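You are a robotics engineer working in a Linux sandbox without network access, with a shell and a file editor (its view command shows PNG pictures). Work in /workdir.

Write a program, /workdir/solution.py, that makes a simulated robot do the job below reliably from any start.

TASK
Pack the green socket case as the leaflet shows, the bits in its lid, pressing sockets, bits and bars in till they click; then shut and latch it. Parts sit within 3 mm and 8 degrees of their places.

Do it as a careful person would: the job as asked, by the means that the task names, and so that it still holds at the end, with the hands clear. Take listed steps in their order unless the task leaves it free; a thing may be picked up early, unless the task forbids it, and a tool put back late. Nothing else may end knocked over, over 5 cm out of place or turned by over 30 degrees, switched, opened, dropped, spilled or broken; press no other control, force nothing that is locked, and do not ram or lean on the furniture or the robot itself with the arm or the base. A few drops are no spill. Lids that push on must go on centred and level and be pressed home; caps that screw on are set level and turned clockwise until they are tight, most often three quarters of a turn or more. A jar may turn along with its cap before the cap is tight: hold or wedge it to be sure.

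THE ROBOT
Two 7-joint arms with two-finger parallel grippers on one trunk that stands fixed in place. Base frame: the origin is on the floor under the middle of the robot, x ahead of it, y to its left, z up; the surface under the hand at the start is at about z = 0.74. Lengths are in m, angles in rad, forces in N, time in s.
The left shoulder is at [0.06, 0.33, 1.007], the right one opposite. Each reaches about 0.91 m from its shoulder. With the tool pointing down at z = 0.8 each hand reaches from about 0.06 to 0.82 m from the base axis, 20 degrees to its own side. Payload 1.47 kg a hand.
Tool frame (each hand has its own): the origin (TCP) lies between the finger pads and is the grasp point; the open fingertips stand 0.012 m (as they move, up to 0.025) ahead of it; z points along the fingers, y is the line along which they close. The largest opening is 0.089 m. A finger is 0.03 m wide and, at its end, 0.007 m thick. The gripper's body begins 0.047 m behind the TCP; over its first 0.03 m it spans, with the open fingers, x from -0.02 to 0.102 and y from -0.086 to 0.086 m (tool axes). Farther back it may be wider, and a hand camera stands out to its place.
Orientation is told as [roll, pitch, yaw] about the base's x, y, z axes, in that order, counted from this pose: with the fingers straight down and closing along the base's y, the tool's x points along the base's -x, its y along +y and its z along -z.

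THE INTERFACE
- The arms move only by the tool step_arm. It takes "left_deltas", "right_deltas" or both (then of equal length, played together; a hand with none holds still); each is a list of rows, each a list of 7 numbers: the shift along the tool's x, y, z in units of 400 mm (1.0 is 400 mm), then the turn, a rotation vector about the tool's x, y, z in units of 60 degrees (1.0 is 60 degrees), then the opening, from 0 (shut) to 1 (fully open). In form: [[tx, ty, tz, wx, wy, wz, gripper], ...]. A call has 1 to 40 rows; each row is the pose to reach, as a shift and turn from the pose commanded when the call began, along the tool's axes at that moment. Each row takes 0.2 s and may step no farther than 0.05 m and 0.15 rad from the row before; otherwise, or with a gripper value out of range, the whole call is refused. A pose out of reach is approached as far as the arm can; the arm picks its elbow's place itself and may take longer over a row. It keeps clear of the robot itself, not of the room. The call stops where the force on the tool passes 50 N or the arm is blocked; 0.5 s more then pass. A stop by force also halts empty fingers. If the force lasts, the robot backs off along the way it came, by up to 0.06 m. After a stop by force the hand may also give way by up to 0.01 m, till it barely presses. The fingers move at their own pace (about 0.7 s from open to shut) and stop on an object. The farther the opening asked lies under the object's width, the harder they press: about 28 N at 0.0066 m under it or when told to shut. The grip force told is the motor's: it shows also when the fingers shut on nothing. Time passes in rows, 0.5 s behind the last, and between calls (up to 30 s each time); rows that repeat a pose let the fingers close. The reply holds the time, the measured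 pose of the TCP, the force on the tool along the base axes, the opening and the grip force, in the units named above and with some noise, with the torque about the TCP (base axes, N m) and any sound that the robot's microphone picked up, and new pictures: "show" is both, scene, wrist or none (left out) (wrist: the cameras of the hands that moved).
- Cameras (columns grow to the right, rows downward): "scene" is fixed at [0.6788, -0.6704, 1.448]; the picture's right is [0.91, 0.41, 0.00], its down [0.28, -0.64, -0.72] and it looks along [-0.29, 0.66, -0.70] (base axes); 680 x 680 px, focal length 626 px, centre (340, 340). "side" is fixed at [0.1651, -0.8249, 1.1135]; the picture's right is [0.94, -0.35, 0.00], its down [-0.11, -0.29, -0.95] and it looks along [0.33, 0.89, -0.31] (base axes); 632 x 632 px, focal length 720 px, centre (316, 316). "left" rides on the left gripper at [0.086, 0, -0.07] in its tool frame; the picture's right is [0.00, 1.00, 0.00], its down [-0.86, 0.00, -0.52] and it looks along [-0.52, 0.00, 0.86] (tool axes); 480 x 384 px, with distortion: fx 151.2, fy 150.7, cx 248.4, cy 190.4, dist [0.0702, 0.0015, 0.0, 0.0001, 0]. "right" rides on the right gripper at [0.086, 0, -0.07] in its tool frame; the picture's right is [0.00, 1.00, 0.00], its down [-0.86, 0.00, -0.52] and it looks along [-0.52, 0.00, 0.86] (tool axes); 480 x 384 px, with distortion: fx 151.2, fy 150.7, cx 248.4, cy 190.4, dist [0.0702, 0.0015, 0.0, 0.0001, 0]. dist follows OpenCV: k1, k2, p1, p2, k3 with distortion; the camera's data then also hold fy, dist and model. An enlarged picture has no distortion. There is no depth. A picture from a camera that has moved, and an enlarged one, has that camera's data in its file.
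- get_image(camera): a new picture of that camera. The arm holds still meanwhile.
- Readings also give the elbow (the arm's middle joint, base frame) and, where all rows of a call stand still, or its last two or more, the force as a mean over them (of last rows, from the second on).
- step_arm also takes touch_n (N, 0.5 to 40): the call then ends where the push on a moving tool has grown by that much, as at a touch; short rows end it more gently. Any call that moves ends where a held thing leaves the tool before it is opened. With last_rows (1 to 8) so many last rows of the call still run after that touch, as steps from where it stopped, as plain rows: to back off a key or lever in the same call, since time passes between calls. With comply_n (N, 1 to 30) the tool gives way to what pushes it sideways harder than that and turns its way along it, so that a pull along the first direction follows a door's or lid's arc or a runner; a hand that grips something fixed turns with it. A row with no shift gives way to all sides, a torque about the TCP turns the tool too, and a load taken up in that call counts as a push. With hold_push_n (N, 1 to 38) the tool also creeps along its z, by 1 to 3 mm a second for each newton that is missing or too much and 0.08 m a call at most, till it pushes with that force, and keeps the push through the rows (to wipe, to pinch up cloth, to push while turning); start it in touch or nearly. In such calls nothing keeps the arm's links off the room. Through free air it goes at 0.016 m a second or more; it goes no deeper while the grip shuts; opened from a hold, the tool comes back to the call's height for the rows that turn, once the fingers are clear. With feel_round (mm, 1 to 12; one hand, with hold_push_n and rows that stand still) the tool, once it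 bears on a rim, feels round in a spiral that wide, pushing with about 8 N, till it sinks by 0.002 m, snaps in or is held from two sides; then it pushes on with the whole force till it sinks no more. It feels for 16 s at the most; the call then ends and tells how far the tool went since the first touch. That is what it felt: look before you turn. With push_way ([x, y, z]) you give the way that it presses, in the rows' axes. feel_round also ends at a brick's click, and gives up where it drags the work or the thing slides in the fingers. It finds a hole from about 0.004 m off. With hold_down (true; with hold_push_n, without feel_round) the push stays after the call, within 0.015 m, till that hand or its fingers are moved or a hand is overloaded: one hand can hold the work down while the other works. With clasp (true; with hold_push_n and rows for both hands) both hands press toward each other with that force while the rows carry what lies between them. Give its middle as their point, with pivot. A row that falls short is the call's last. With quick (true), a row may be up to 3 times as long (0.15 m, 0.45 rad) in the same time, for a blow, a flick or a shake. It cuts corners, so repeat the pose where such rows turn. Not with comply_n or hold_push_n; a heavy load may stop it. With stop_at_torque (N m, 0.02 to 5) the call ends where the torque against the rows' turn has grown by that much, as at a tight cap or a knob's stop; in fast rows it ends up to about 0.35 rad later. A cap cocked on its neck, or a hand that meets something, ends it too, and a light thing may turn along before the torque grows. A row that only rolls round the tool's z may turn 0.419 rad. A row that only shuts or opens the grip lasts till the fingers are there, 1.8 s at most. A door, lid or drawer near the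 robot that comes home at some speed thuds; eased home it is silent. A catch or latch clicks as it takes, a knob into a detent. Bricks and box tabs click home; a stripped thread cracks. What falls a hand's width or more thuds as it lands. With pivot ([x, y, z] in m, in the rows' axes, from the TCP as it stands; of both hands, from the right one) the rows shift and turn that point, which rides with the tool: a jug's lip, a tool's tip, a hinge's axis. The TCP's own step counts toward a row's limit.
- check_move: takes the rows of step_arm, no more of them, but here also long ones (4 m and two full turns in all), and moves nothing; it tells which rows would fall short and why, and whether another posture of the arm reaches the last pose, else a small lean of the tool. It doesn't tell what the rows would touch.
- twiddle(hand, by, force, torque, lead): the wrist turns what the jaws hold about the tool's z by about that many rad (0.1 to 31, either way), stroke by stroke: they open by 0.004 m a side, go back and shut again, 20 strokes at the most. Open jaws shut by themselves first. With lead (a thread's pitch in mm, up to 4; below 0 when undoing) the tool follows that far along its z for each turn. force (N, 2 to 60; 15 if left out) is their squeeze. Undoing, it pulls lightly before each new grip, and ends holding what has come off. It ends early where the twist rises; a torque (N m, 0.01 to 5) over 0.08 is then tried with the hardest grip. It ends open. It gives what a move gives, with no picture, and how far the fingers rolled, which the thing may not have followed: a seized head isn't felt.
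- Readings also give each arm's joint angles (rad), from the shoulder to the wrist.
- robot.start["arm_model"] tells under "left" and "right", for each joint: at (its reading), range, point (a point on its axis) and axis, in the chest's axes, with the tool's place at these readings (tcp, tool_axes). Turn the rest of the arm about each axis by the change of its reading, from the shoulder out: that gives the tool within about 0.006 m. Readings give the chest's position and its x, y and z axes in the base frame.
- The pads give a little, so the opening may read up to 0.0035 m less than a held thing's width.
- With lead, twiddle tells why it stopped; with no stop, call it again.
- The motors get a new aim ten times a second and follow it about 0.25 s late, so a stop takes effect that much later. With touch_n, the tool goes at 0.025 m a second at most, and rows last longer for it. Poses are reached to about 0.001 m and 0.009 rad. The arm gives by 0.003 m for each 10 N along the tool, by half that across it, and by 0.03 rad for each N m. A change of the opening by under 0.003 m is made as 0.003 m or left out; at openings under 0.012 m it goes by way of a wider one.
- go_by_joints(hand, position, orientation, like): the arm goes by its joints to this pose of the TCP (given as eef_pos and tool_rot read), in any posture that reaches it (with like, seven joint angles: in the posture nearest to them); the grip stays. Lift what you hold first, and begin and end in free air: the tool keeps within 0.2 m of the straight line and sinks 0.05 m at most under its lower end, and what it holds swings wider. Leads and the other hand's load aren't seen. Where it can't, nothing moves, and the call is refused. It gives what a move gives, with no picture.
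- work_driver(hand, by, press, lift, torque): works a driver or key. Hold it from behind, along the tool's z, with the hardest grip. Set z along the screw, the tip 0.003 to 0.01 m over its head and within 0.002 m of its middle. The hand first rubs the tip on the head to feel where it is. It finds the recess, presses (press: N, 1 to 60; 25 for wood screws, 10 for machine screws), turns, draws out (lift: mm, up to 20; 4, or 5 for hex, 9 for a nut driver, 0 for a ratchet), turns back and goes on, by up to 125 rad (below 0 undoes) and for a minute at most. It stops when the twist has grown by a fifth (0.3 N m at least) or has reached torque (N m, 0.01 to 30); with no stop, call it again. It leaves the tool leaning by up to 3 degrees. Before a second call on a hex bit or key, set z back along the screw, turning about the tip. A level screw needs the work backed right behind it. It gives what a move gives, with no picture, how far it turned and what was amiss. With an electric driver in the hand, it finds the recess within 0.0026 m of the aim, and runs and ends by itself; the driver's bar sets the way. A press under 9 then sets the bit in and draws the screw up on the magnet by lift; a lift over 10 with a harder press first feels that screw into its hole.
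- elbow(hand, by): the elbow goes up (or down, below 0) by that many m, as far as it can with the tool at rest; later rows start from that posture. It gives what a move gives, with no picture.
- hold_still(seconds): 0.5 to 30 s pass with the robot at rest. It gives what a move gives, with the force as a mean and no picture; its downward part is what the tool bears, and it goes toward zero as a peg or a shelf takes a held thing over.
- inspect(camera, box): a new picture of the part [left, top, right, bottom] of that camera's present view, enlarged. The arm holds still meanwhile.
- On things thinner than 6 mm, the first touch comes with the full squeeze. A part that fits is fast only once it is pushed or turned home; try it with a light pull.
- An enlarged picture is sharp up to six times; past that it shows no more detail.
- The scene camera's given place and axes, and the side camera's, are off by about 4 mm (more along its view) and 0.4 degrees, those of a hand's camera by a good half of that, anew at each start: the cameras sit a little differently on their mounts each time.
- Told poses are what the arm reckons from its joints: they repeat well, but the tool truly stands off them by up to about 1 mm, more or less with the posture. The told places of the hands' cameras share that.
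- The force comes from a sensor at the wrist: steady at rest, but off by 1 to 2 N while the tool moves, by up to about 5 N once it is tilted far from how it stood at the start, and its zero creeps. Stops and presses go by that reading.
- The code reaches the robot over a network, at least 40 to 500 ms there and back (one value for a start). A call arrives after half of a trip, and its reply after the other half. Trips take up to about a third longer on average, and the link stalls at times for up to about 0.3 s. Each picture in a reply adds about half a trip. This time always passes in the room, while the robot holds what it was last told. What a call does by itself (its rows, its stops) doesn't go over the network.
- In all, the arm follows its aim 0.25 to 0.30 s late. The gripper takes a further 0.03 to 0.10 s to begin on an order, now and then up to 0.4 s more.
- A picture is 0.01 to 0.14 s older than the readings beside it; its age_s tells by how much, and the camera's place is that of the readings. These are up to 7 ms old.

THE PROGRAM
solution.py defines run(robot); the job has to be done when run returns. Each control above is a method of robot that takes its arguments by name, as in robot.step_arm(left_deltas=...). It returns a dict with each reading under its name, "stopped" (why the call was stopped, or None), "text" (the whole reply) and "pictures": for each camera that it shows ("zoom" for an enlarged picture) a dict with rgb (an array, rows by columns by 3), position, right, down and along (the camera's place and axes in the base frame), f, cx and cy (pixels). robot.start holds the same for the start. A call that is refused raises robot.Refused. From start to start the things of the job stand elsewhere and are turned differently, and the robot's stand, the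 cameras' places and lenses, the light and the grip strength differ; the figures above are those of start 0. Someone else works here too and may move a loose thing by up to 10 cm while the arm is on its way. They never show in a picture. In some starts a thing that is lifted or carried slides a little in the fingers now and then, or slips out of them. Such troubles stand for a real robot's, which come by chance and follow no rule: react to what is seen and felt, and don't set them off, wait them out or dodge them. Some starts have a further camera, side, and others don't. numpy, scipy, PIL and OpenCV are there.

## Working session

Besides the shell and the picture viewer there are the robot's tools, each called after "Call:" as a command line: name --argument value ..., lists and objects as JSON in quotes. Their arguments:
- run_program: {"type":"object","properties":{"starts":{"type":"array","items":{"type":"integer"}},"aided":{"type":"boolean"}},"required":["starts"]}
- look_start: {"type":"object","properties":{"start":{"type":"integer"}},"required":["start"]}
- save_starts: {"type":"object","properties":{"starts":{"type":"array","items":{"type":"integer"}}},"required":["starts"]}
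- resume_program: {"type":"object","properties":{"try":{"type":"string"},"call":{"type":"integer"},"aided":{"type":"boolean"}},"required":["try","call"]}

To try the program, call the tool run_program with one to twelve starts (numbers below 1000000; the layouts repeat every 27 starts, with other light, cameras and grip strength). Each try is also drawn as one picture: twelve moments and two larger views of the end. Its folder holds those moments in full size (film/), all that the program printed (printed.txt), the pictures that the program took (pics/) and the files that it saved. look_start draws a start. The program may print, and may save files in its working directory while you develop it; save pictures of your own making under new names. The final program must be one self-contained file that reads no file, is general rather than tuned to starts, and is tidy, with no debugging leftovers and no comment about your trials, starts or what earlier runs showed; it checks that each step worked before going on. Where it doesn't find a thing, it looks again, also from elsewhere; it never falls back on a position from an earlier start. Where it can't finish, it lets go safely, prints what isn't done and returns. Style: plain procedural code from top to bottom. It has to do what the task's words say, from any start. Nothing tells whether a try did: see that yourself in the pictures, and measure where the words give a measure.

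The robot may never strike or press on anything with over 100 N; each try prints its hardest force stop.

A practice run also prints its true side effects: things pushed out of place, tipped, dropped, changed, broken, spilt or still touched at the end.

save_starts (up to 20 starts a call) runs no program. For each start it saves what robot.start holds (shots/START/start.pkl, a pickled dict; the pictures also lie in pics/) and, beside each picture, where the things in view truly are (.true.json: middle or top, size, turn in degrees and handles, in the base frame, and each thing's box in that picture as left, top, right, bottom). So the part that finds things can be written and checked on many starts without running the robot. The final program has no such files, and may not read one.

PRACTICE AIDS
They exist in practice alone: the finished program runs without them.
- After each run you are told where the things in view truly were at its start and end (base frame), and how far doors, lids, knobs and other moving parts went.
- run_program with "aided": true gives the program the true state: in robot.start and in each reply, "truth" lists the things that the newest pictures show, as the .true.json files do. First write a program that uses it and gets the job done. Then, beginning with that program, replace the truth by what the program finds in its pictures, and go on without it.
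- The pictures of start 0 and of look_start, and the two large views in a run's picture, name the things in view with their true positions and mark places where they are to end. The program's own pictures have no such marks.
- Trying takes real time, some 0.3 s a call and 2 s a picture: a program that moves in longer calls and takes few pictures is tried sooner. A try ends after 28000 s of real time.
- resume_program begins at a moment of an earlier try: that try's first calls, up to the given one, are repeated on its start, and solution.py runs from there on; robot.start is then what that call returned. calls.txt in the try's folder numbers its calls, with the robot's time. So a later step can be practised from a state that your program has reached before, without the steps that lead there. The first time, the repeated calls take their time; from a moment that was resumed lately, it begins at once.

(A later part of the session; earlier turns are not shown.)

```bash
cd /workdir && cat src/10_geometry.py src/20_arm.py src/30_pictures.py
```

```text
"""Pack the socket case, then shut and latch it."""
import itertools
import time  #dev

import cv2
import numpy as np
from scipy import ndimage, optimize
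from scipy.spatial.transform import Rotation

MM = 0.001
DEG = np.pi / 180
HANDS = ("left", "right")


class Setback(Exception):
    """A step did not work out; the caller looks again and starts it anew."""


# ---------------------------------------------------------------- geometry

UP = np.array([0.0, 0.0, 1.0])
DOWN = np.diag([-1.0, 1.0, -1.0, 1.0])


def shift(x=0.0, y=0.0, z=0.0):
    pose = np.eye(4)
    pose[:3, 3] = x, y, z
    return pose


def turn(x=0.0, y=0.0, z=0.0):
    pose = np.eye(4)
    pose[:3, :3] = cv2.Rodrigues(np.array([x, y, z], float))[0]
    return pose


def inverse(pose):
    return np.linalg.inv(pose)


def moved_to(pose, position):
    return shift(*(position - pose[:3, 3])) @ pose


def apply(pose, points):
    return np.asarray(points, float) @ pose[:3, :3].T + pose[:3, 3]


def rotation_vector(pose):
    return Rotation.from_matrix(pose[..., :3, :3]).as_rotvec()


def norm(vectors):
    return np.linalg.norm(vectors, axis=-1)


def unit(vectors):
    return vectors / np.maximum(norm(vectors), 1e-12)[..., None]


def wrap(angle):
    return (angle + np.pi) % (2 * np.pi) - np.pi


def heading(vector):
    return np.arctan2(vector[1], vector[0])


def gap(a, b):
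    """Distance and angle between two poses."""
    cosine = (np.sum(a[:3, :3] * b[:3, :3]) - 1) / 2
    return norm(a[:3, 3] - b[:3, 3]), np.arccos(np.clip(cosine, -1, 1))


def tool_pose(position, yaw, lean=(0.0, 0.0)):
    return shift(*position) @ turn(z=yaw) @ turn(lean[0], lean[1]) @ DOWN


def yaw_and_lean(pose):
    upright = pose @ DOWN
    yaw = np.arctan2(upright[1, 0] - upright[0, 1], upright[0, 0] + upright[1, 1])
    return yaw, rotation_vector(turn(z=-yaw) @ upright)[:2]


def line(start, end, pace=0.04, winding=0):
    """Tool poses from start to end, a row apart; winding adds whole turns about the vertical."""
    (yaw0, lean0), (yaw1, lean1) = yaw_and_lean(start), yaw_and_lean(end)
    sweep = wrap(yaw1 - yaw0) + 2 * np.pi * winding
    way = end[:3, 3] - start[:3, 3]
    rows = int(np.ceil(max(norm(way) / pace, np.hypot(sweep, 1.3 * norm(lean1 - lean0)) / 0.135, 1)))
    return [tool_pose(start[:3, 3] + t * way, yaw0 + t * sweep, lean0 + t * (lean1 - lean0))
            for t in np.arange(1, rows + 1) / rows]


# ---------------------------------------------------------------- the arms

FULL_OPENING = 0.089


def tip_reach(opening):
    """How far the fingertips stand ahead of the TCP; they swing on links 55 mm long."""
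    return np.sqrt(0.055 ** 2 - (opening / 2 - 0.009) ** 2) - 0.030


def listen(job, reply):
    sounds = " ".join(row for row in reply["text"].split("\n") if row.startswith("heard"))
    job["clicked"] |= "snap" in sounds or "click" in sounds


def note_readings(job, reply):
    for hand in HANDS:
        arm = job[hand]
        pose = shift(*reply[hand + "_eef_pos"])
        pose[:3, :3] = Rotation.from_euler("xyz", reply[hand + "_tool_rot"]).as_matrix()
        arm["pose"] = pose @ DOWN
        arm["joints"] = np.array(reply[hand + "_joint angles"], float)
        arm["force"] = np.array(reply[hand + "_ft_force"], float)
        arm["width"] = float(reply[hand + "_gripper_width"])


def forward(arm, joints):
    """Tool poses, joint places and joint axes for a batch of joint angles."""
    model = arm["model"]
    rotation = np.tile(arm["chest"][:3, :3], (len(joints), 1, 1))
    offset = np.tile(arm["chest"][:3, 3], (len(joints), 1))
    places, axes = [], []
    for point, axis, angle in zip(model["point"], unit(model["axis"]), (joints - model["at"]).T):
        places.append(rotation @ point + offset)
        axes.append(rotation @ axis)
        rotation = rotation @ Rotation.from_rotvec(angle[:, None] * axis).as_matrix()
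        offset = places[-1] - rotation @ point
    poses = np.tile(np.eye(4), (len(joints), 1, 1))
    poses[:, :3, :3] = rotation @ model["tool_axes"].T
    poses[:, :3, 3] = rotation @ model["tcp"] + offset
    return poses, np.stack(places, 1), np.stack(axes, 1)


def solve_joints(arm, joints, goals, rounds):
    """Least-motion inverse kinematics: the joints, what is left of the error, and the joint places."""
    for _ in range(rounds + 1):
        poses, places, axes = forward(arm, joints)
        error = np.hstack([goals[:, :3, 3] - poses[:, :3, 3],
                           0.3 * rotation_vector(goals[:, :3, :3] @ poses[:, :3, :3].transpose(0, 2, 1))])
        if norm(error).max() < 0.5 * MM:
            break
        columns = np.concatenate([np.cross(axes, poses[:, None, :3, 3] - places), 0.3 * axes], 2)
        square = columns.transpose(0, 2, 1) @ columns + 1e-4 * np.eye(6)
        step = (columns @ np.linalg.solve(square, error[..., None]))[..., 0]
        joints = joints + step / np.maximum(np.abs(step).max(1, keepdims=True) / 0.4, 1)
    return joints, norm(error), places


def easy_postures(arm, goals):
    """The elbow-up joints for each goal, reached from a posture that faces it."""
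    model = arm["model"]
    outward = goals[:, :3, 3] - 0.25 * goals[:, :3, 2] - apply(arm["chest"], model["point"][0])
    bearing = heading(outward.T)
    upright = goals @ DOWN
    yaw = np.arctan2(upright[:, 1, 0] - upright[:, 0, 1], upright[:, 0, 0] + upright[:, 1, 1])
    sense = np.sign(model["axis"][0][2])
    seeds = np.tile([0.0, 0.2, 0.0, 1.9, 0.0, 1.04, 0.0], (len(goals), 1))
    seeds[:, 0] = sense * bearing
    seeds[:, 6] = sense * wrap(bearing - yaw + np.pi)
    joints, error, places = solve_joints(arm, seeds, goals, 14)
    joints[:, 6] = wrap(joints[:, 6])
    return joints, error, places


def slack(arm, joints, error):
    """How far postures are from the joints' ends and from a stretched elbow, in rad; below 0 if out of reach."""
    low, high = arm["model"]["range"].T
    room = np.minimum(joints - low, high - joints)
    room[:, 3] = np.minimum(joints[:, 3] - 0.45, 2 * (high[3] - joints[:, 3]) + 0.05)
    return np.where(error < 2 * MM, room.min(1), -1.0)


def arm_line(arm, tools):
    """Points along the arm, from the shoulder to the fingers, with the tool at each of these poses."""
    places = np.concatenate([easy_postures(arm, tools)[2], tools[:, None, :3, 3]], axis=1)
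    return np.linspace(places[:, :-1], places[:, 1:], 8).reshape(-1, 3)


def row_to(arm, pose):
    change = inverse(arm["aim"]) @ pose
    return [*map(float, change[:3, 3] / 0.4), *map(float, rotation_vector(change) / (60 * DEG)),
            arm["opening"] / FULL_OPENING]


def play(job, hand, poses, opening=None, **options):
    """Send the tool through the poses, a row each. Returns why it stopped, or None."""
    arm = job[hand]
    if opening is not None:
        arm["opening"] = float(np.clip(opening, 0, FULL_OPENING))
    for first in range(0, len(poses), 40):
        rows = [row_to(arm, pose) for pose in poses[first:first + 40]]
        reply = job["robot"].step_arm(**{hand + "_deltas": rows}, **options)
        note_readings(job, reply)
        listen(job, reply)
        arm["aim"] = poses[first + len(rows) - 1]
        distance, angle = gap(arm["aim"], arm["pose"])
        log_move(job, hand, reply, len(rows), options)  #dev
        if reply["stopped"] or (distance - 1.2 * MM * norm(arm["force"]) > 6 * MM) or angle > 0.1:
            arm["aim"] = arm["pose"] if angle > 0.02 else moved_to(arm["aim"], arm["pose"][:3, 3])
            return reply["stopped"] or "the arm fell short"
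    return None


def give(arm, direction):
    """Where to aim, per metre of over-travel, so that the springy arm pushes purely along the direction."""
    poses, places, axes = forward(arm, arm["joints"][None])
    columns = np.cross(axes[0], apply(poses[0], [0, 0, 0.025]) - places[0])
    way = columns.T @ columns @ direction
    return 0.3 * direction + 0.7 * way / (way @ direction)


# ---------------------------------------------------------------- pictures

WHITE = np.array([1.03, 1.0, 0.905], np.float32)
# Two mixes of red, green and blue in which the checks of the tablecloth cancel out.
UNCHECKED = np.array([[-0.548, 0.458, 1.090], [-0.624, 1.619, -0.995]], np.float32)
# Middle of the hue and its half width in degrees, and the least saturation.
HUES = {"red": (3, 8, 0.42), "orange": (21, 8, 0.50), "yellow": (50, 11, 0.42), "green": (133, 21, 0.28),
        "blue": (226, 10, 0.38), "purple": (275, 16, 0.30), "pink": (339, 12, 0.22),
        "shell": (146, 18, 0.20), "cloth": (204, 12, 0.12), "floor": (28, 12, 0.16)}
LAYERS = ["edge", *HUES, "white", "dark", "busy"]
EDGE_BINS = 8


def camera_pose(picture):
    pose = shift(*picture["position"])
    axes = np.stack([picture["right"], picture["down"], picture["along"]], 1)
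    pose[:3, :3] = Rotation.from_matrix(axes).as_matrix()
    return pose


def ring(centre, radius, count=12):
    angles = np.arange(count) * 2 * np.pi / count
    return np.asarray(centre) + radius * np.stack([np.cos(angles), np.sin(angles), 0 * angles], 1)


def photograph(job, hand, points):
    """An enlarged picture of the points, taken by the hand's camera."""
    arm = job[hand]
    lens = arm["lens"]
    seen = apply(inverse(arm["pose"] @ arm["mount"]), points)
    flat = np.clip(seen[:, :2] / np.maximum(seen[:, 2:], 0.02), -2, 2)
    square = (flat ** 2).sum(1, keepdims=True)
    flat *= 1 + lens["dist"][0] * square + lens["dist"][1] * square ** 2
    pixels = flat * [lens["f"], lens["fy"]] + [lens["cx"], lens["cy"]]
    size = np.array(lens["rgb"].shape[1::-1])
    half = size / 2 * np.clip((np.ptp(pixels, axis=0) / size).max(), 1 / 6, 0.8)
    middle = np.clip((pixels.min(0) + pixels.max(0)) / 2, half, size - half)
    box = [int(round(side)) for side in (*(middle - half), *(middle + half))]
    reply = job["robot"].inspect(camera=hand, box=box)
    listen(job, reply)
    picture = reply["pictures"]["zoom"]
    arm["pose"] = camera_pose(picture) @ inverse(arm["mount"])
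    return {"rgb": np.asarray(picture["rgb"]), "f": picture["f"], "centre": np.array([picture["cx"], picture["cy"]]),
            "camera": shift(*arm["pose"][:3, :3] @ arm["mount_error"]) @ camera_pose(picture),
            "tool": arm["pose"], "width": arm["width"], "layers": {}}


def project(view, points):
    """Pixel places and depths of the points."""
    seen = (points - view["camera"][:3, 3]) @ view["camera"][:3, :3]
    depth = np.maximum(seen[..., 2], 0.01)
    return seen[..., :2] * (view["f"] / depth)[..., None] + (view["centre"] - 0.5), depth


def ramp(value, low, high):
    return np.clip((value - low) / (high - low), 0, 1)


def develop(view):
    """Colours, and edges other than those of the cloth's pattern."""
    soft = cv2.GaussianBlur(view["rgb"] / WHITE, (0, 0), 1.0)
    mixes = soft @ UNCHECKED.T
    level = cv2.GaussianBlur(soft.max(2), (0, 0), 3) + 25
    slopes = np.stack([cv2.Sobel(mixes, -1, 1, 0), cv2.Sobel(mixes, -1, 0, 1)], -1)
    strength = norm(slopes)
    slope = np.where(strength[..., :1] > strength[..., 1:], slopes[:, :, 0], slopes[:, :, 1]) / level[..., None]
    across, down = (np.ascontiguousarray(1000 * part, np.int16) for part in np.moveaxis(slope, 2, 0))
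    view["layers"].update(hsv=np.float16(cv2.cvtColor(soft, cv2.COLOR_RGB2HSV)), plain=np.float16(mixes[..., 0]),
                          direction=np.float16(np.arctan2(slope[..., 0], -slope[..., 1])),
                          lines=cv2.Canny(across, down, 170, 300, L2gradient=True) > 0)


def likeness(view, name):
    """How well each pixel fits the name, from 0 to 1."""
    layers = view["layers"]
    hue, saturation, value = np.float32(np.moveaxis(layers["hsv"], 2, 0))
    if name == "white":
        return ramp(saturation, 0.3, 0.2) * (1 - likeness(view, "dark"))
    if name == "dark":
        brightest = cv2.blur(cv2.dilate(value, np.ones((61, 61), np.uint8)), (61, 61))
        return ramp(value / np.maximum(brightest, 1), 0.55, 0.35)
    if name == "busy":
        plain = np.uint8(np.clip(layers["plain"], 0, 255))
        ground = cv2.medianBlur(plain, 101)
        contrast = cv2.blur(cv2.absdiff(plain, ground) / (np.float32(ground) + 20), (9, 9))
        texture = cv2.blur(np.float32(layers["lines"]), (31, 31))
        return ramp(contrast, 0.04, 0.12) * ramp(texture, 0.04, 0.07) * (1 - likeness(view, "cloth"))
    middle, half, least = HUES[name]
    off = np.abs((hue - middle + 180) % 360 - 180)
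    return ramp(off, half + 2, half - 2) * ramp(saturation, least - 0.06, least + 0.06) * ramp(value, 20, 35)


def edge_distances(view):
    """For each direction, how many pixels each pixel lies from the nearest edge that runs that way."""
    lines, direction = view["layers"]["lines"], np.float32(view["layers"]["direction"])
    near = [np.abs(wrap(2 * direction - 2 * np.pi * i / EDGE_BINS)) < 48 * DEG for i in range(EDGE_BINS)]
    return np.stack([cv2.distanceTransform(np.uint8(~(lines & chosen)), cv2.DIST_L2, 5) for chosen in near])


def layer(view, name):
    """The likeness from 0 to 255, or for "edge" the distances in quarters of a pixel; kept as bytes."""
    layers = view["layers"]
    if not layers:
        develop(view)
    if name not in layers:
        values = 4 * np.minimum(edge_distances(view), 63) if name == "edge" else 255 * likeness(view, name)
        layers[name] = np.uint8(values + 0.5)
    return layers[name]


def clear_pixels(view, solids):
    """The pixels that none of the solids, given by their corners, cover."""
    clear = np.zeros(view["rgb"].shape[:2], np.uint8)
    clear[3:-3, 3:-3] = 1
    for corners in solids:
        hull = cv2.convexHull(np.int32(np.clip(project(view, corners)[0], -9000, 9000)))
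        cv2.fillConvexPoly(clear, hull, 0)
    return clear > 0
```

```bash
cd /workdir && cat src/35_fit.py src/40_things.py src/45_finding.py
```

```text
# ---------------------------------------------------------------- fitting models to pictures
# A model is a table of marks. Each has a place, the direction of its edge, the direction from which it can be
# seen, a radius by which it lies out on a round body's outline, the layer that it is to match, and a weight.

def marks(points, weight, match="edge", along=(1, 0, 0), facing=(0, 0, 0), radius=0.0):
    table = np.zeros((len(points), 12))
    table[:, :3], table[:, 3:6], table[:, 6:9] = np.asarray(points) * MM, unit(np.asarray(along, float)), facing
    table[:, 9:] = radius * MM, LAYERS.index(match), weight / len(points)
    return table


def stroke(start, end, weight, count=6, facing=(0, 0, 0)):
    return marks(np.linspace(start, end, 2 * count + 1)[1::2], weight, "edge", np.subtract(end, start), facing)


def circle(centre, radius, weight, count=16):
    spokes = ring(0, 1, count)
    return marks(centre + radius * spokes, weight, along=np.cross(spokes, (0, 0, 1)))


def frame(x0, x1, y0, y1, z, weight, count=3):
    corners = [(x0, y0, z), (x1, y0, z), (x1, y1, z), (x0, y1, z)]
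    return np.vstack([stroke(corners[i - 1], corners[i], weight / 4, count) for i in range(4)])


def patch(xs, ys, z, weight, match):
    return marks(list(itertools.product(xs, ys, [z])), weight, match)


def flanks(x0, x1, radius, weight, match="edge", count=8):
    """Both outlines of a cylinder that lies along x."""
    axis = np.linspace((x0, 0, 0), (x1, 0, 0), count)
    return np.vstack([marks(axis, weight / 2, match, radius=side * radius) for side in (1, -1)])


def hoop(x, radius, weight, match="edge", face=0, count=20):
    """A circle round x: on the cylinder's side, or on the end face that looks toward face * x."""
    spokes = np.roll(ring(0, 1, count), 1, axis=1)
    return marks((x, 0, 0) + radius * spokes, weight, match, np.cross(spokes, (1, 0, 0)),
                 (face, 0, 0) if face else spokes)


def placed(model, pose, scale=1.0):
    """The model moved to the pose, with its weights scaled."""
    directions = model[:, 3:9].reshape(-1, 2, 3) @ pose[:3, :3].T
    return np.hstack([apply(pose, model[:, :3]), directions.reshape(-1, 6), model[:, 9:] * (1, 1, scale)])


def pixel_index(view, pixels):
    rows, columns = view["rgb"].shape[:2]
    whole = (pixels + 0.5).astype(int)
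    return np.clip(whole[..., 1], 0, rows - 1) * columns + np.clip(whole[..., 0], 0, columns - 1)


def aspect(view, clear, model, poses):
    """For each pose: where the marks lie on the body, which face the camera, which show, and their edges' bins."""
    rotations, places = poses[:, :3, :3], poses[:, None, :3, 3]
    to_eye = (view["camera"][:3, 3] - places) @ rotations - model[:, :3]
    sideways = np.cross(model[:, 3:6], to_eye)
    points = model[:, :3] + sideways * (model[:, 9] / np.sqrt(np.maximum(norm(sideways) ** 2 - model[:, 9] ** 2,
                                                                         1e-6)))[..., None]
    pixels = project(view, points @ rotations.transpose(0, 2, 1) + places)[0]
    ahead = project(view, (points + MM * model[:, 3:6]) @ rotations.transpose(0, 2, 1) + places)[0] - pixels
    bins = np.round(np.arctan2(ahead[..., 1], ahead[..., 0]) / np.pi * EDGE_BINS).astype(int) % EDGE_BINS
    turned_to_eye = (unit(to_eye) * model[:, 6:9]).sum(-1) >= 0.2 * norm(model[:, 6:9])
    return points, turned_to_eye, turned_to_eye & clear.ravel()[pixel_index(view, pixels)], bins


def agreement(views, clears, model, poses, tolerance, share):
    """How well the poses, in groups that lie near their first, match the views: about 0 to 1."""
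    total, possible = 0.0, 0.03 * np.abs(model[:, 11]).sum()
    for view, clear in zip(views, clears):
        points, facing, shown, bins = aspect(view, clear, model, poses[:, 0])
        pixels, depth = project(view, points[:, None] @ poses[..., :3, :3].swapaxes(2, 3) + poses[..., None, :3, 3])
        index = pixel_index(view, pixels)
        weights = (shown * model[:, 11])[:, None]
        possible = possible + np.maximum(weights, 0).sum(-1)
        for number in np.unique(model[:, 10]).astype(int):
            chosen = model[:, 10] == number
            values = layer(view, LAYERS[number]).ravel()
            if number == 0:
                distance = values[index[..., chosen] + clear.size * bins[:, None, chosen]] / np.float32(4)
                match = 1 / (1 + (distance / (0.7 + tolerance * view["f"] / depth[:, :1, chosen])) ** 2)
            else:
                match = values[index[..., chosen]] / np.float32(255)
            total = total + (match * weights[..., chosen]).sum(-1)
    return total / np.maximum(possible, share * (facing @ np.maximum(model[:, 11], 0))[:, None])


def fit(views, model, guesses, spread, axes=np.eye(4), hidden=(), rounds=12, share=0.0):
    """The pose near one of the guesses that matches the views best, and its agreement.

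    spread tells how far it may lie from a guess: three shifts in mm and three turns in degrees along the axes.
    hidden lists solids that stand before the thing; share is how much of it has to show for a full score."""
    random = np.random.default_rng(0)
    clears = [clear_pixels(view, hidden) for view in views]
    guesses = np.reshape(guesses, (-1, 4, 4))
    scale = np.array(spread) * np.repeat([MM, DEG], 3)
    offsets = np.zeros((len(guesses), 6))
    reach = max(scale[:3].max(), MM)
    for step in np.geomspace(1, 0.12 * MM / reach, rounds):
        tries = random.normal(size=(len(guesses), 48 if len(guesses) > 4 else 160, 6)) * step * (scale > 0)
        tries *= random.uniform(size=(*tries.shape[:2], 1)) * 1.2 + 0.2
        tries[:, 0] = 0
        tries += offsets[:, None]
        changes = (tries * scale).reshape(-1, 2, 3) @ axes[:3, :3].T
        poses = np.repeat(guesses, tries.shape[1], axis=0)
        poses[:, :3, 3] += changes[:, 0]
        poses[:, :3, :3] = Rotation.from_rotvec(changes[:, 1]).as_matrix() @ poses[:, :3, :3]
        poses = poses.reshape(len(guesses), -1, 4, 4)
        scores = np.vstack([agreement(views, clears, model, poses[i:i + 8], 0.25 * MM + 0.4 * step * reach, share)
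                            for i in range(0, len(poses), 8)])
        scores -= 0.002 * norm(tries) ** 2
        best = scores.argmax(1)
        kept = np.argsort(-scores.max(1))[:max(2, int(0.7 * len(guesses)))]
        guesses, offsets = guesses[kept], tries[kept, best[kept]]
    return poses[kept[0], best[kept[0]]], scores.max()


# ---------------------------------------------------------------- the things of the job, in mm
# A part's x runs along it: toward a socket's hexagon, a bit's or bar's tip, the ratchet's handle.
# The case's origin is on the table under the middle of its tray, with x toward the hinge.

SOCKETS = [(10, "red", 17), (11, "orange", 18), (12, "yellow", 18.5), (13, "green", 19),
           (14, "blue", 20.5), (15, "purple", 22), (17, "pink", 24), (19, "white", 26)]
BITS = ["red", "orange", "yellow", "green", "blue", "purple", "white"]
PEGS = [110.1, 79.85, 49.3, 18.4, -12.55, -43.9, -75.4, -107.2]
BIT_CLIPS = [105, 70, 35, 0, -35, -70, -105]


def band(x0, x1, radius, colour):
    rims = [hoop(x0, radius, 2), hoop(x1, radius, 2)]
    if colour == "white":
        return np.vstack([*rims, hoop((x0 + x1) / 2, radius, 2, colour),
                          *[flanks(x0, x1, 0.6 * radius, -2, stray, 4) for stray in ("cloth", "shell")]])
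    inside = [hoop(x, radius, 1.5, colour, count=12) for x in (x0 + 1, (x0 + x1) / 2, x1 - 1)]
    beside = [hoop(x, radius, -1.5, colour, count=12) for x in (x0 - 1.2, x1 + 1.2)]
    return np.vstack([*rims, *inside, *beside, flanks(x0, x1, radius + 1.2, -2, colour, 4)])


def socket_model(size, colour, radius):
    return np.vstack([flanks(-14, 14, radius, 3), band(-3, 10.7, radius, colour),
                      hoop(-14.3, radius, 1), hoop(14.3, radius, 1),
                      hoop(-15, radius - 0.6, 1, face=-1), hoop(15, radius - 0.6, 1.5, face=1),
                      hoop(-15, 3, 0.5, "dark", -1, 6), hoop(-15, 5.2, 0.7, face=-1),
                      hoop(15, 0.53 * size, 0.7, face=1)])


def bit_model(colour):
    return np.vstack([flanks(-24, 0, 8.6, 3), band(-16, -1, 8.6, colour), hoop(-24.3, 8.5, 1.5),
                      hoop(-25, 7.9, 0.5, face=-1), hoop(-25, 3, 0.3, "dark", -1, 6),
                      flanks(7, 13, 3.6, 0.7, count=3), flanks(15, 22, 2.7, 0.7, count=3),
                      flanks(8, 23, 1, 1.5, "dark", 5), flanks(12, 23, 7, -0.7, "dark", 3)])


def bar_model(length):
    end = length / 2
    outline = [flanks(1 - end, 18 - end, 8.5, 2.5), flanks(21 - end, 23 - end, 7.2, 0.5, count=2),
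               flanks(27 - end, -5, 5.7, end / 60), flanks(-3, 11, 6, 0.5, count=4),
               flanks(14, end - 13, 5.7, end / 50), flanks(end - 9, end - 1, 4.9, 0.8, count=3)]
    crosswise = [hoop(0.5 - end, 8.4, 2.5), hoop(-end, 7.9, 0.5, face=-1), hoop(-end, 3, 0.3, "dark", -1, 6),
                 hoop(25.2 - end, 5.7, 1.5), hoop(-4, 5.9, 1), hoop(12, 5.9, 1.2), hoop(end - 11.7, 5.6, 2),
                 hoop(end - 0.3, 4.9, 2)]
    not_there = [*[flanks(-end, end, 1.5, -2, stray) for stray in ("dark", "cloth", "shell")],
                 flanks(end + 7, end + 18, 5.7, -1, count=4), flanks(-end - 18, -end - 7, 5.7, -1, count=4)]
    return np.vstack(outline + crosswise + not_there)


def ratchet_model():
    handle = np.vstack([flanks(22, 92, 9.7, 2, count=10), flanks(22, 92, 5, 1, "dark"), hoop(14.5, 10.4, 2, "red"),
                        hoop(11.4, 10.4, 1.5), hoop(17.9, 10.4, 1.5)])
    handle[:, 2] -= 3.3 * MM
    return np.vstack([handle, circle((-85.5, 0, 3), 15.7, 1.5), circle((-85.5, 0, 3.5), 11.7, 2),
                      marks(ring((-85.5, 0, 3.5), 9.5), 1, "dark"),
                      *[stroke((-55, y, -1), (8, y, -1), 0.7, 10) for y in (-5.7, 5.7)]])


def seat_marks(part):
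    """What shows at a part's place in the case: the part itself, or what is printed there."""
    x, y, _ = part["seat"][:3, 3] / MM
    end, half = part["length"] / MM / 2, part["width"] / MM / 2
    if part["seated"]:
        return placed(part["model"][part["model"][:, 11] > 0], part["seat"], 0.04 if part["kind"] == "bit" else 0.2)
    if part["kind"] == "socket":
        return np.vstack([circle((x, y, 5), half + 1.6, 1.5), marks(ring((x, y, 5), half - 0.5, 6), 0.7, part["colour"])])
    if part["kind"] == "bit":
        return frame(157, 181, y - 3.7, y + 3.7, 5, 0.7, 2)
    stretches = [(6.2, 55, -15), (10.2, -23, -80)] if part["kind"] == "ratchet" else [(5.7, y + end - 26, y - end + 30)]
    rows = [stroke((x + side, y0, 5), (x + side, y1, 5), 0.5) for half, y0, y1 in stretches for side in (half, -half)]
    return np.vstack([*rows, stroke((x - 4, y - end, 5), (x + 4, y - end, 5), 0.3, 2)])


def case_model(parts):
    rows = [patch(np.linspace(-55, 215, 10), (-133, 133), 27, 1, "shell"),
            patch((-72, 72, 84, 228), np.linspace(-110, 110, 6), 27, 1, "shell"), *map(seat_marks, parts)]
    for y, colour in zip(BIT_CLIPS, BITS):
        rows += [frame(99.7, 119.7, y - 15, y + 15, 5, 1.5), patch((101.5, 118), (y - 10, y + 10), 5, 0.7, colour)]
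    for side, (inset, z) in itertools.product((1, -1), [(1.1, 27), (9.5, 5)]):
        x, y = 78 + side * (153 - inset), side * (136 - inset)
        rows += [stroke((middle - 50, y, z), (middle + 50, y, z), 0.4, 6, (0, -side, 0)) for middle in (0, 156)]
        if x < 0 or z == 5:
            rows += [stroke((x, -110, z), (x, 110, z), 0.8, 12, (-side, 0, 0.3))]
    return np.vstack(rows)


def shut_case_model():
    """The green top of the lid and its yellow and black label."""
    return np.vstack([frame(-34, 38, -75, 75, 54.5, 8, 10), stroke((-8, -70, 54.5), (-8, 70, 54.5), 2, 10),
                      patch((-5, 35), np.linspace(-71, 71, 6), 54.5, 1.5, "yellow"),
                      patch(np.linspace(-60, 60, 5), (-120, -80, 80, 120), 54, 2, "shell")])


def finger_model(opening):
    tip, rows = tip_reach(opening) / MM, []
    for side in (1, -1):
        pad, plate, back = side * (opening / MM / 2 + np.array([0, 2, 6.2]))
        rows += [stroke((-15, pad, tip - 30), (-15, pad, tip - 6), 1, 10),
                 stroke((-10, pad, tip - 1), (10, pad, tip - 1), 1, 10),
                 stroke((16, back, tip - 16), (16, back, tip - 5), 1, 10),
                 stroke((15, plate, tip - 1.4), (15, back, tip - 1.4), 0.7)]
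    return np.vstack(rows)


def new_part(name, kind, colour, model, length, width, rest, seat, facing, slope=0.0):
    """rest and slope tell how it lies on the table, seat and facing how it sits in the case."""
    return {"name": name, "kind": kind, "colour": colour, "model": model, "length": length * MM, "width": width * MM,
            "rest": shift(z=rest * MM) @ turn(y=slope * DEG), "seat": shift(*np.multiply(seat, MM)) @ facing,
            "pose": None, "seated": False, "failed grips": [], "not at": []}


def leaflet_parts():
    """The parts in the order in which the leaflet packs them."""
    upright, rightward = turn(y=-90 * DEG), turn(z=-90 * DEG)
    parts = [new_part(f"{size} mm socket", "socket", colour, socket_model(size, colour, width / 2),
                      30, width, width / 2, (47, y, 20), upright) for (size, colour, width), y in zip(SOCKETS, PEGS)]
    parts += [new_part("long bar", "bar", "white", bar_model(150), 150, 17, 7.25, (-3, 47, 16), rightward, 1.3),
              new_part("short bar", "bar", "white", bar_model(75), 75, 17, 7.45, (-3, -82.1, 16), rightward, 3.5),
              new_part("ratchet", "ratchet", "red", ratchet_model(), 203, 26, 13, (-47, -6, 19), rightward)]
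    return parts + [new_part(f"{colour} bit", "bit", colour, bit_model(colour), 50, 17.3, 8.6, (156, y, 17), np.eye(4))
                    for colour, y in zip(BITS, BIT_CLIPS)]


def box_corners(low, high):
    return np.array(list(itertools.product(*zip(low, high)))) * MM


def finger_solids(view):
    """The fingers that stand in a view, by their corners."""
    tip, half = tip_reach(view["width"]) / MM, view["width"] / MM / 2
    boxes = [box_corners((-17, half - 1, tip - 45), (17, half + 7.5, tip + 1)),
             box_corners((-9, half, tip - 60), (9, half + 15, tip - 6))]
    return [apply(view["tool"], corners * (1, side, 1)) for corners in boxes for side in (1, -1)]


def part_solid(part, pose, margin=1.5):
    """The corners of a prism round the part."""
    spokes = np.roll(ring(0, part["width"] / 2 + margin * MM), 1, axis=1)
    end = np.array([part["length"] / 2 + margin * MM, 0, 0])
    return apply(pose, np.vstack([spokes - end, spokes + end]))


def known_solids(job):
    return [part_solid(part, part["pose"], 5) for part in job["parts"] if part["pose"] is not None]


def lies_in(case, point):
    x, y, _ = apply(inverse(case), point)
    return -0.075 < x < 0.232 and abs(y) < 0.136


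def may_hide(case, view, point):
    """Whether the case can stand between the camera and a point beside it."""
    x, y, _ = apply(inverse(case), [view["camera"][:3, 3], point]).T
    return not (x.max() < -0.075 or x.min() > 0.266 or y.max() < -0.136 or y.min() > 0.136)


def case_solids(case):
    """The open case, the tabs on its lid and its latch flap, by their corners."""
    boxes = [((-76, -137, 0), (234, 137, 28)), ((234, -96, 10), (240, 96, 28)), ((234, -25, 20), (266, 25, 34))]
    return [apply(case, box_corners(low, high)) for low, high in boxes]


def case_walls(case):
    across = [((x0, -139, 0), (x1, 139, 29)) for x0, x1 in [(-78, -63), (63, 93), (219, 240)]]
    ends = [((-78, y, 0), (234, y + 15, 29)) for y in (-139, 124)]
    return [apply(case, box_corners(low, high)) for low, high in across + ends]


# ---------------------------------------------------------------- finding things on the table

TABLE = 0.74
CELL = 2 * MM
GRID = np.dstack(np.meshgrid(np.arange(0.2, 0.98, CELL), np.arange(-0.72, 0.72, CELL), [TABLE], indexing="ij"))
# The bare bars mirror what they lie on, so less of their outline shows.
MIRROR_ALLOWANCE = 1.2


def from_above(view, image, height):
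    """The image laid onto the grid at that height over the table."""
    pixels = np.float32(project(view, GRID + (0, 0, height))[0])
    return cv2.remap(np.float32(image), pixels, None, cv2.INTER_LINEAR)


def blobs(mask, closing, least_area):
    """The grid points of each patch in the mask, the largest first; sizes in mm."""
    disc = cv2.getStructuringElement(cv2.MORPH_ELLIPSE, (int(closing * MM / CELL) | 1,) * 2)
    labels, _ = ndimage.label(cv2.morphologyEx(np.uint8(mask), cv2.MORPH_CLOSE, disc))
    areas = np.bincount(labels.ravel())[1:] * (CELL / MM) ** 2
    return [GRID[labels == i + 1] for i in np.argsort(-areas) if areas[i] >= least_area]


def spots(views, name, hidden=(), height=0.012):
    """Where any of the views shows that layer."""
    shown = [layer(view, name) * clear_pixels(view, [*hidden, *finger_solids(view)]) for view in views]
    return np.any([from_above(view, image, height) > 127 for view, image in zip(views, shown)], axis=0)


def mosaic(views):
    """One top view of the table, with the exposures evened out."""
    total, cover = np.zeros(GRID.shape, np.float32), np.full(GRID.shape[:2], 1e-6, np.float32)
    for view in views:
        colours = from_above(view, view["rgb"], 0)
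        inside = from_above(view, clear_pixels(view, finger_solids(view)), 0) > 0.99
        common = inside & (cover > 0.5) & (colours.max(2) < 245) & (colours.min(2) > 15)
        gain = np.median(total[common, 1] / cover[common] / colours[common, 1]) if common.sum() > 50 else 1
        total += colours * (gain * inside)[..., None]
        cover += inside
    return {"rgb": total / cover[..., None], "layers": {}}


def find_room(views):
    """The cloth's corners, the wall's distance and the foot of the leaflet that leans on the wall."""
    top = mosaic(views)
    blue = layer(top, "cloth") > 127
    cloths = blobs(blue, 20, 8000)
    if not cloths:
        raise Setback("the table is not in view")
    low, high = np.percentile(np.vstack(cloths), [0.5, 99.5], axis=0)
    plain = np.float32(layer(top, "plain"))
    on_cloth = np.all((GRID >= low - 0.01) & (GRID <= high + 0.01), axis=2)
    beside = np.all((GRID >= low - (-0.05, 0.05, 0)) & (GRID <= high + 0.05), axis=2) & ~on_cloth
    pale = (plain > 1.55 * np.median(plain[beside])) & (GRID[..., 0] > high[0] - 0.08)
    pale &= ~ndimage.binary_closing(blue & on_cloth, np.ones((11, 11)))
    behind = blobs(ndimage.binary_opening(pale, np.ones((3, 3))), 10, 5000)
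    if not behind:
        raise Setback("the wall is not in view")
    behind = np.vstack(behind)
    ys = GRID[0, (GRID[0, :, 1] > low[1]) & (GRID[0, :, 1] < high[1]), 1]
    ends = np.array([behind[behind[:, 1] == y, 0].min(initial=GRID[-1, 0, 0]) for y in ys])
    wall = np.percentile(ends, 60) - 0.004
    near = ndimage.binary_opening(ndimage.binary_closing(ends < wall - 0.04, np.ones(41)), np.ones(25))
    leaflet = (np.percentile(ends[near], 12), ys[near].max()) if near.any() else None
    return {"cloth": (low, high), "wall": wall, "leaflet": leaflet}


def views_of(views, point, radius):
    """The views that show the place, grouped by where they were taken from; the nearest group first."""
    groups = {}
    for view in sorted(views, key=lambda view: norm(view["camera"][:3, 3] - point)):
        pixels = project(view, np.vstack([ring(point, radius), ring(point, radius / 3)]))[0]
        if np.all((pixels > 0) & (pixels < view["rgb"].shape[1::-1]), axis=1).mean() > 0.2:
            eye = next((eye for eye in groups if norm(view["camera"][:3, 3] - eye) < 0.01), None)
            groups.setdefault(eye or tuple(view["camera"][:3, 3]), []).append(view)
    return list(groups.values())


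def find_case(job, views, hidden=()):
    """The pose of the open case, from two of its coloured labels or discs that lie the right way apart; or None."""
    prints = [(colour, (109.7, y)) for colour, y in zip(BITS[:-1], BIT_CLIPS)]
    prints += [(colour, (47, y)) for (_, colour, _), y in zip(SOCKETS[:-1], PEGS)]
    seen = {colour: [points.mean(0)[:2] for points in blobs(spots(views, colour, hidden, 0.005), 8, 120)[:8]]
            for colour, _ in prints}
    matches = [(np.multiply(place, MM), point) for colour, place in prints for point in seen[colour]]
    guesses = [shift(*p, TABLE) @ turn(z=heading(q - p) - heading(b - a)) @ shift(*-a)
               for (a, p), (b, q) in itertools.combinations(matches, 2)
               if norm(b - a) > 0.02 and abs(norm(q - p) - norm(b - a)) < 0.005]
    guesses.sort(key=lambda guess: -sum(norm(apply(guess, (*a, 0))[:2] - p) < 0.007 for a, p in matches))
    for group in views_of(views, apply(guesses[0], (0.1, 0, 0)), 0.1) if guesses else ():
        pose, score = fit(group, case_model(job["parts"]), guesses[:12], (3, 3, 0, 0, 0, 1.5),
                          hidden=[*hidden, *finger_solids(group[0])])
        log("case score %.2f" % score)  #dev
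        if score > 0.42:
            return pose
    return None


def find_shut_case(views):
    """The pose of the shut case, from its lid and the label on it; or None."""
    for points in blobs(spots(views, "shell", height=0.054), 20, 15000)[:1]:
        corners = cv2.boxPoints(cv2.minAreaRect(np.float32(points[:, :2] / MM))) * MM
        short = min(corners[1] - corners[0], corners[2] - corners[1], key=norm)
        guess = shift(*corners.mean(0), TABLE) @ turn(z=heading(short * np.sign(short[0])))
        group = views_of(views, guess[:3, 3], 0.08)[0]
        pose, score = fit(group, shut_case_model(), [guess] * 12, (6, 6, 0, 0, 0, 2), hidden=finger_solids(group[0]),
                          share=0.5)
        log("shut case", fmt(pose[:3, 3]), "%.1f deg score %.2f" % (heading(pose[:, 0]) / DEG, score))  #dev
        if score > 0.4:
            return pose
    return None


def is_upright(pose):
    return abs(pose[2, 0]) > 0.7


def fit_loose(job, views, part, point):
    """The best pose of a part with its colour near the point, on the table or in the case, and its agreement."""
    hidden = [solid for view in views for solid in finger_solids(view)]
    yaws = np.arange(0, 360, 20 if part["length"] < 0.07 else 10) * DEG
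    lying = [shift(*point[:2], TABLE) @ turn(z=yaw) @ shift(along - colour_offset(part)) @ part["rest"]
             for yaw in yaws for along in ((0.008, -0.008) if part["colour"] == "white" else (0,))]
    standing = [[shift(*point[:2], TABLE + part["length"] / 2) @ turn(y=way * DEG)] * 8
                for way in (90, -90) if part["kind"] == "socket"]
    if lies_in(job["case"], point):
        slope = min(0.016 / part["length"], 25 * DEG)
        lying = [shift(z=0.011) @ pose @ turn(y=way * slope) for pose in lying for way in (-1, 0, 1)]
        spread = (5, 5, 5, 0.5 * slope / DEG, 0.5 * slope / DEG, 8)
        fits = [fit(views, part["model"], poses, spread, hidden=hidden, rounds=18, share=0.7)
                for poses in [lying, *[shift(z=0.008) @ poses for poses in standing]]]
    else:
        hidden += case_solids(job["case"]) if may_hide(job["case"], views[0], point) else []
        fits = [fit(views, part["model"], poses, (4, 4, 0, 0, 0, 7), hidden=hidden, share=0.8)
                for poses in [lying, *standing]]
    pose, score = max(fits, key=lambda found: found[1])
    return pose, score * (MIRROR_ALLOWANCE if part["kind"] == "bar" else 1)


def colour_offset(part):
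    """How far ahead of a part's middle the patch lies by which it is noticed."""
    return 0.0 if part["colour"] == "white" else {"socket": 0.004, "bit": -0.008, "ratchet": 0.014}[part["kind"]]


def colour_spot(part):
    return apply(part["pose"], (colour_offset(part), 0, 0))


def middles(mask, closing, least_area):
    return [(points.min(0) + points.max(0)) / 2 for points in blobs(mask, closing, least_area)]


def match_parts(job, views, parts, places):
    """Share the places out among the parts so that they match best, and give those that match their poses."""
    scores, poses = np.full((len(parts), min(len(places), 18)), 0.45), {}
    solid = case_blocks(job["case"])[3:9] + part_blocks(job["parts"])
    for i, j in np.ndindex(*scores.shape):
        for group in views_of(views, places[j], parts[i]["length"] / 2)[:2]:
            pose, score = fit_loose(job, group, parts[i], places[j])
            score -= 0.1 * sum(norm(pose[:3, 3] - place) < 0.02 for place in parts[i]["not at"])
            if score > scores[i, j] and distance_to(solid, part_balls(parts[i], pose)[:, :3]).min() > 0.002:
                scores[i, j], poses[i, j] = score, pose
    for i, j in zip(*optimize.linear_sum_assignment(-(scores - 0.45) ** 2)):
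        parts[i]["pose"] = poses.get((i, j))
    parts and log("match", *["%s %s" % (p["name"], fmt(np.where(s > .45, s, 0), 100, 0)) for p, s in zip(parts, scores)])  #dev


def missing(job, colour=None):
    return [part for part in job["parts"] if part["pose"] is None and colour in (None, part["colour"])]


def merged(places, more):
    """The places, and those of the further ones that lie apart from them."""
    for place in more:
        places = places if any(norm((place - each)[:2]) < 0.018 for each in places) else [*places, place]
    return places


def find_parts(job, views):
    """Find the loose parts: on the table by their colours, then by their shapes, and last in the case."""
    room, shell = job["room"], case_solids(job["case"])
    last_seen = {part["name"]: colour_spot(part) for part in job["parts"] if part["pose"] is not None}
    for part in job["parts"]:
        part["pose"] = part["pose"] if part["seated"] else None
    low, high = room["cloth"]
    table = (GRID[..., 0] > low[0] - 0.04) & (GRID[..., 0] < room["wall"] - 0.005)
    if room["leaflet"]:
        table &= (GRID[..., 0] < room["leaflet"][0] - 0.014) | (GRID[..., 1] > room["leaflet"][1] + 0.02)
    undecided = []
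    for colour in HUES:
        parts = missing(job, colour)
        places = middles(spots(views, colour, shell + known_solids(job)) & table, 8, 60) if parts else []
        match_parts(job, views, parts, places)
        if missing(job, colour):
            undecided += [colour_spot(part) for part in parts if part["pose"] is not None]
            for part in parts:
                part["pose"] = None
    table &= ~ndimage.binary_dilation(ndimage.binary_opening(spots(views, "floor"), iterations=5), iterations=5)
    table &= GRID[..., 0] < room["wall"] - 0.02
    clear_of_edges = table & np.all((GRID > low - (0.008, 0.18, 1)) & (GRID < high + 0.18), axis=2)
    likely = merged(undecided, [last_seen[part["name"]] for part in missing(job) if part["name"] in last_seen])
    for region, thinnest, places in [(clear_of_edges, 2, likely), (table, 3, [])]:
        if missing(job):
            mask = ndimage.binary_closing(spots(views, "busy", shell + known_solids(job)) & region, iterations=2)
            mask = ndimage.binary_opening(ndimage.binary_fill_holes(mask), iterations=thinnest)
            match_parts(job, views, missing(job), merged(places, middles(mask, 4, 220)))
    inside = np.all(np.abs(apply(inverse(job["case"]), GRID) - (0.078, 0, 0)) < (0.153, 0.136, 1), axis=2)
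    for part in missing(job):
        hidden = known_solids(job) + (case_walls(job["case"]) if part["colour"] == "green" else [])
        mask = ndimage.binary_opening(spots(views, part["colour"], hidden, 0.02) & inside)
        match_parts(job, views, [part], middles(mask, 6, 40))
```

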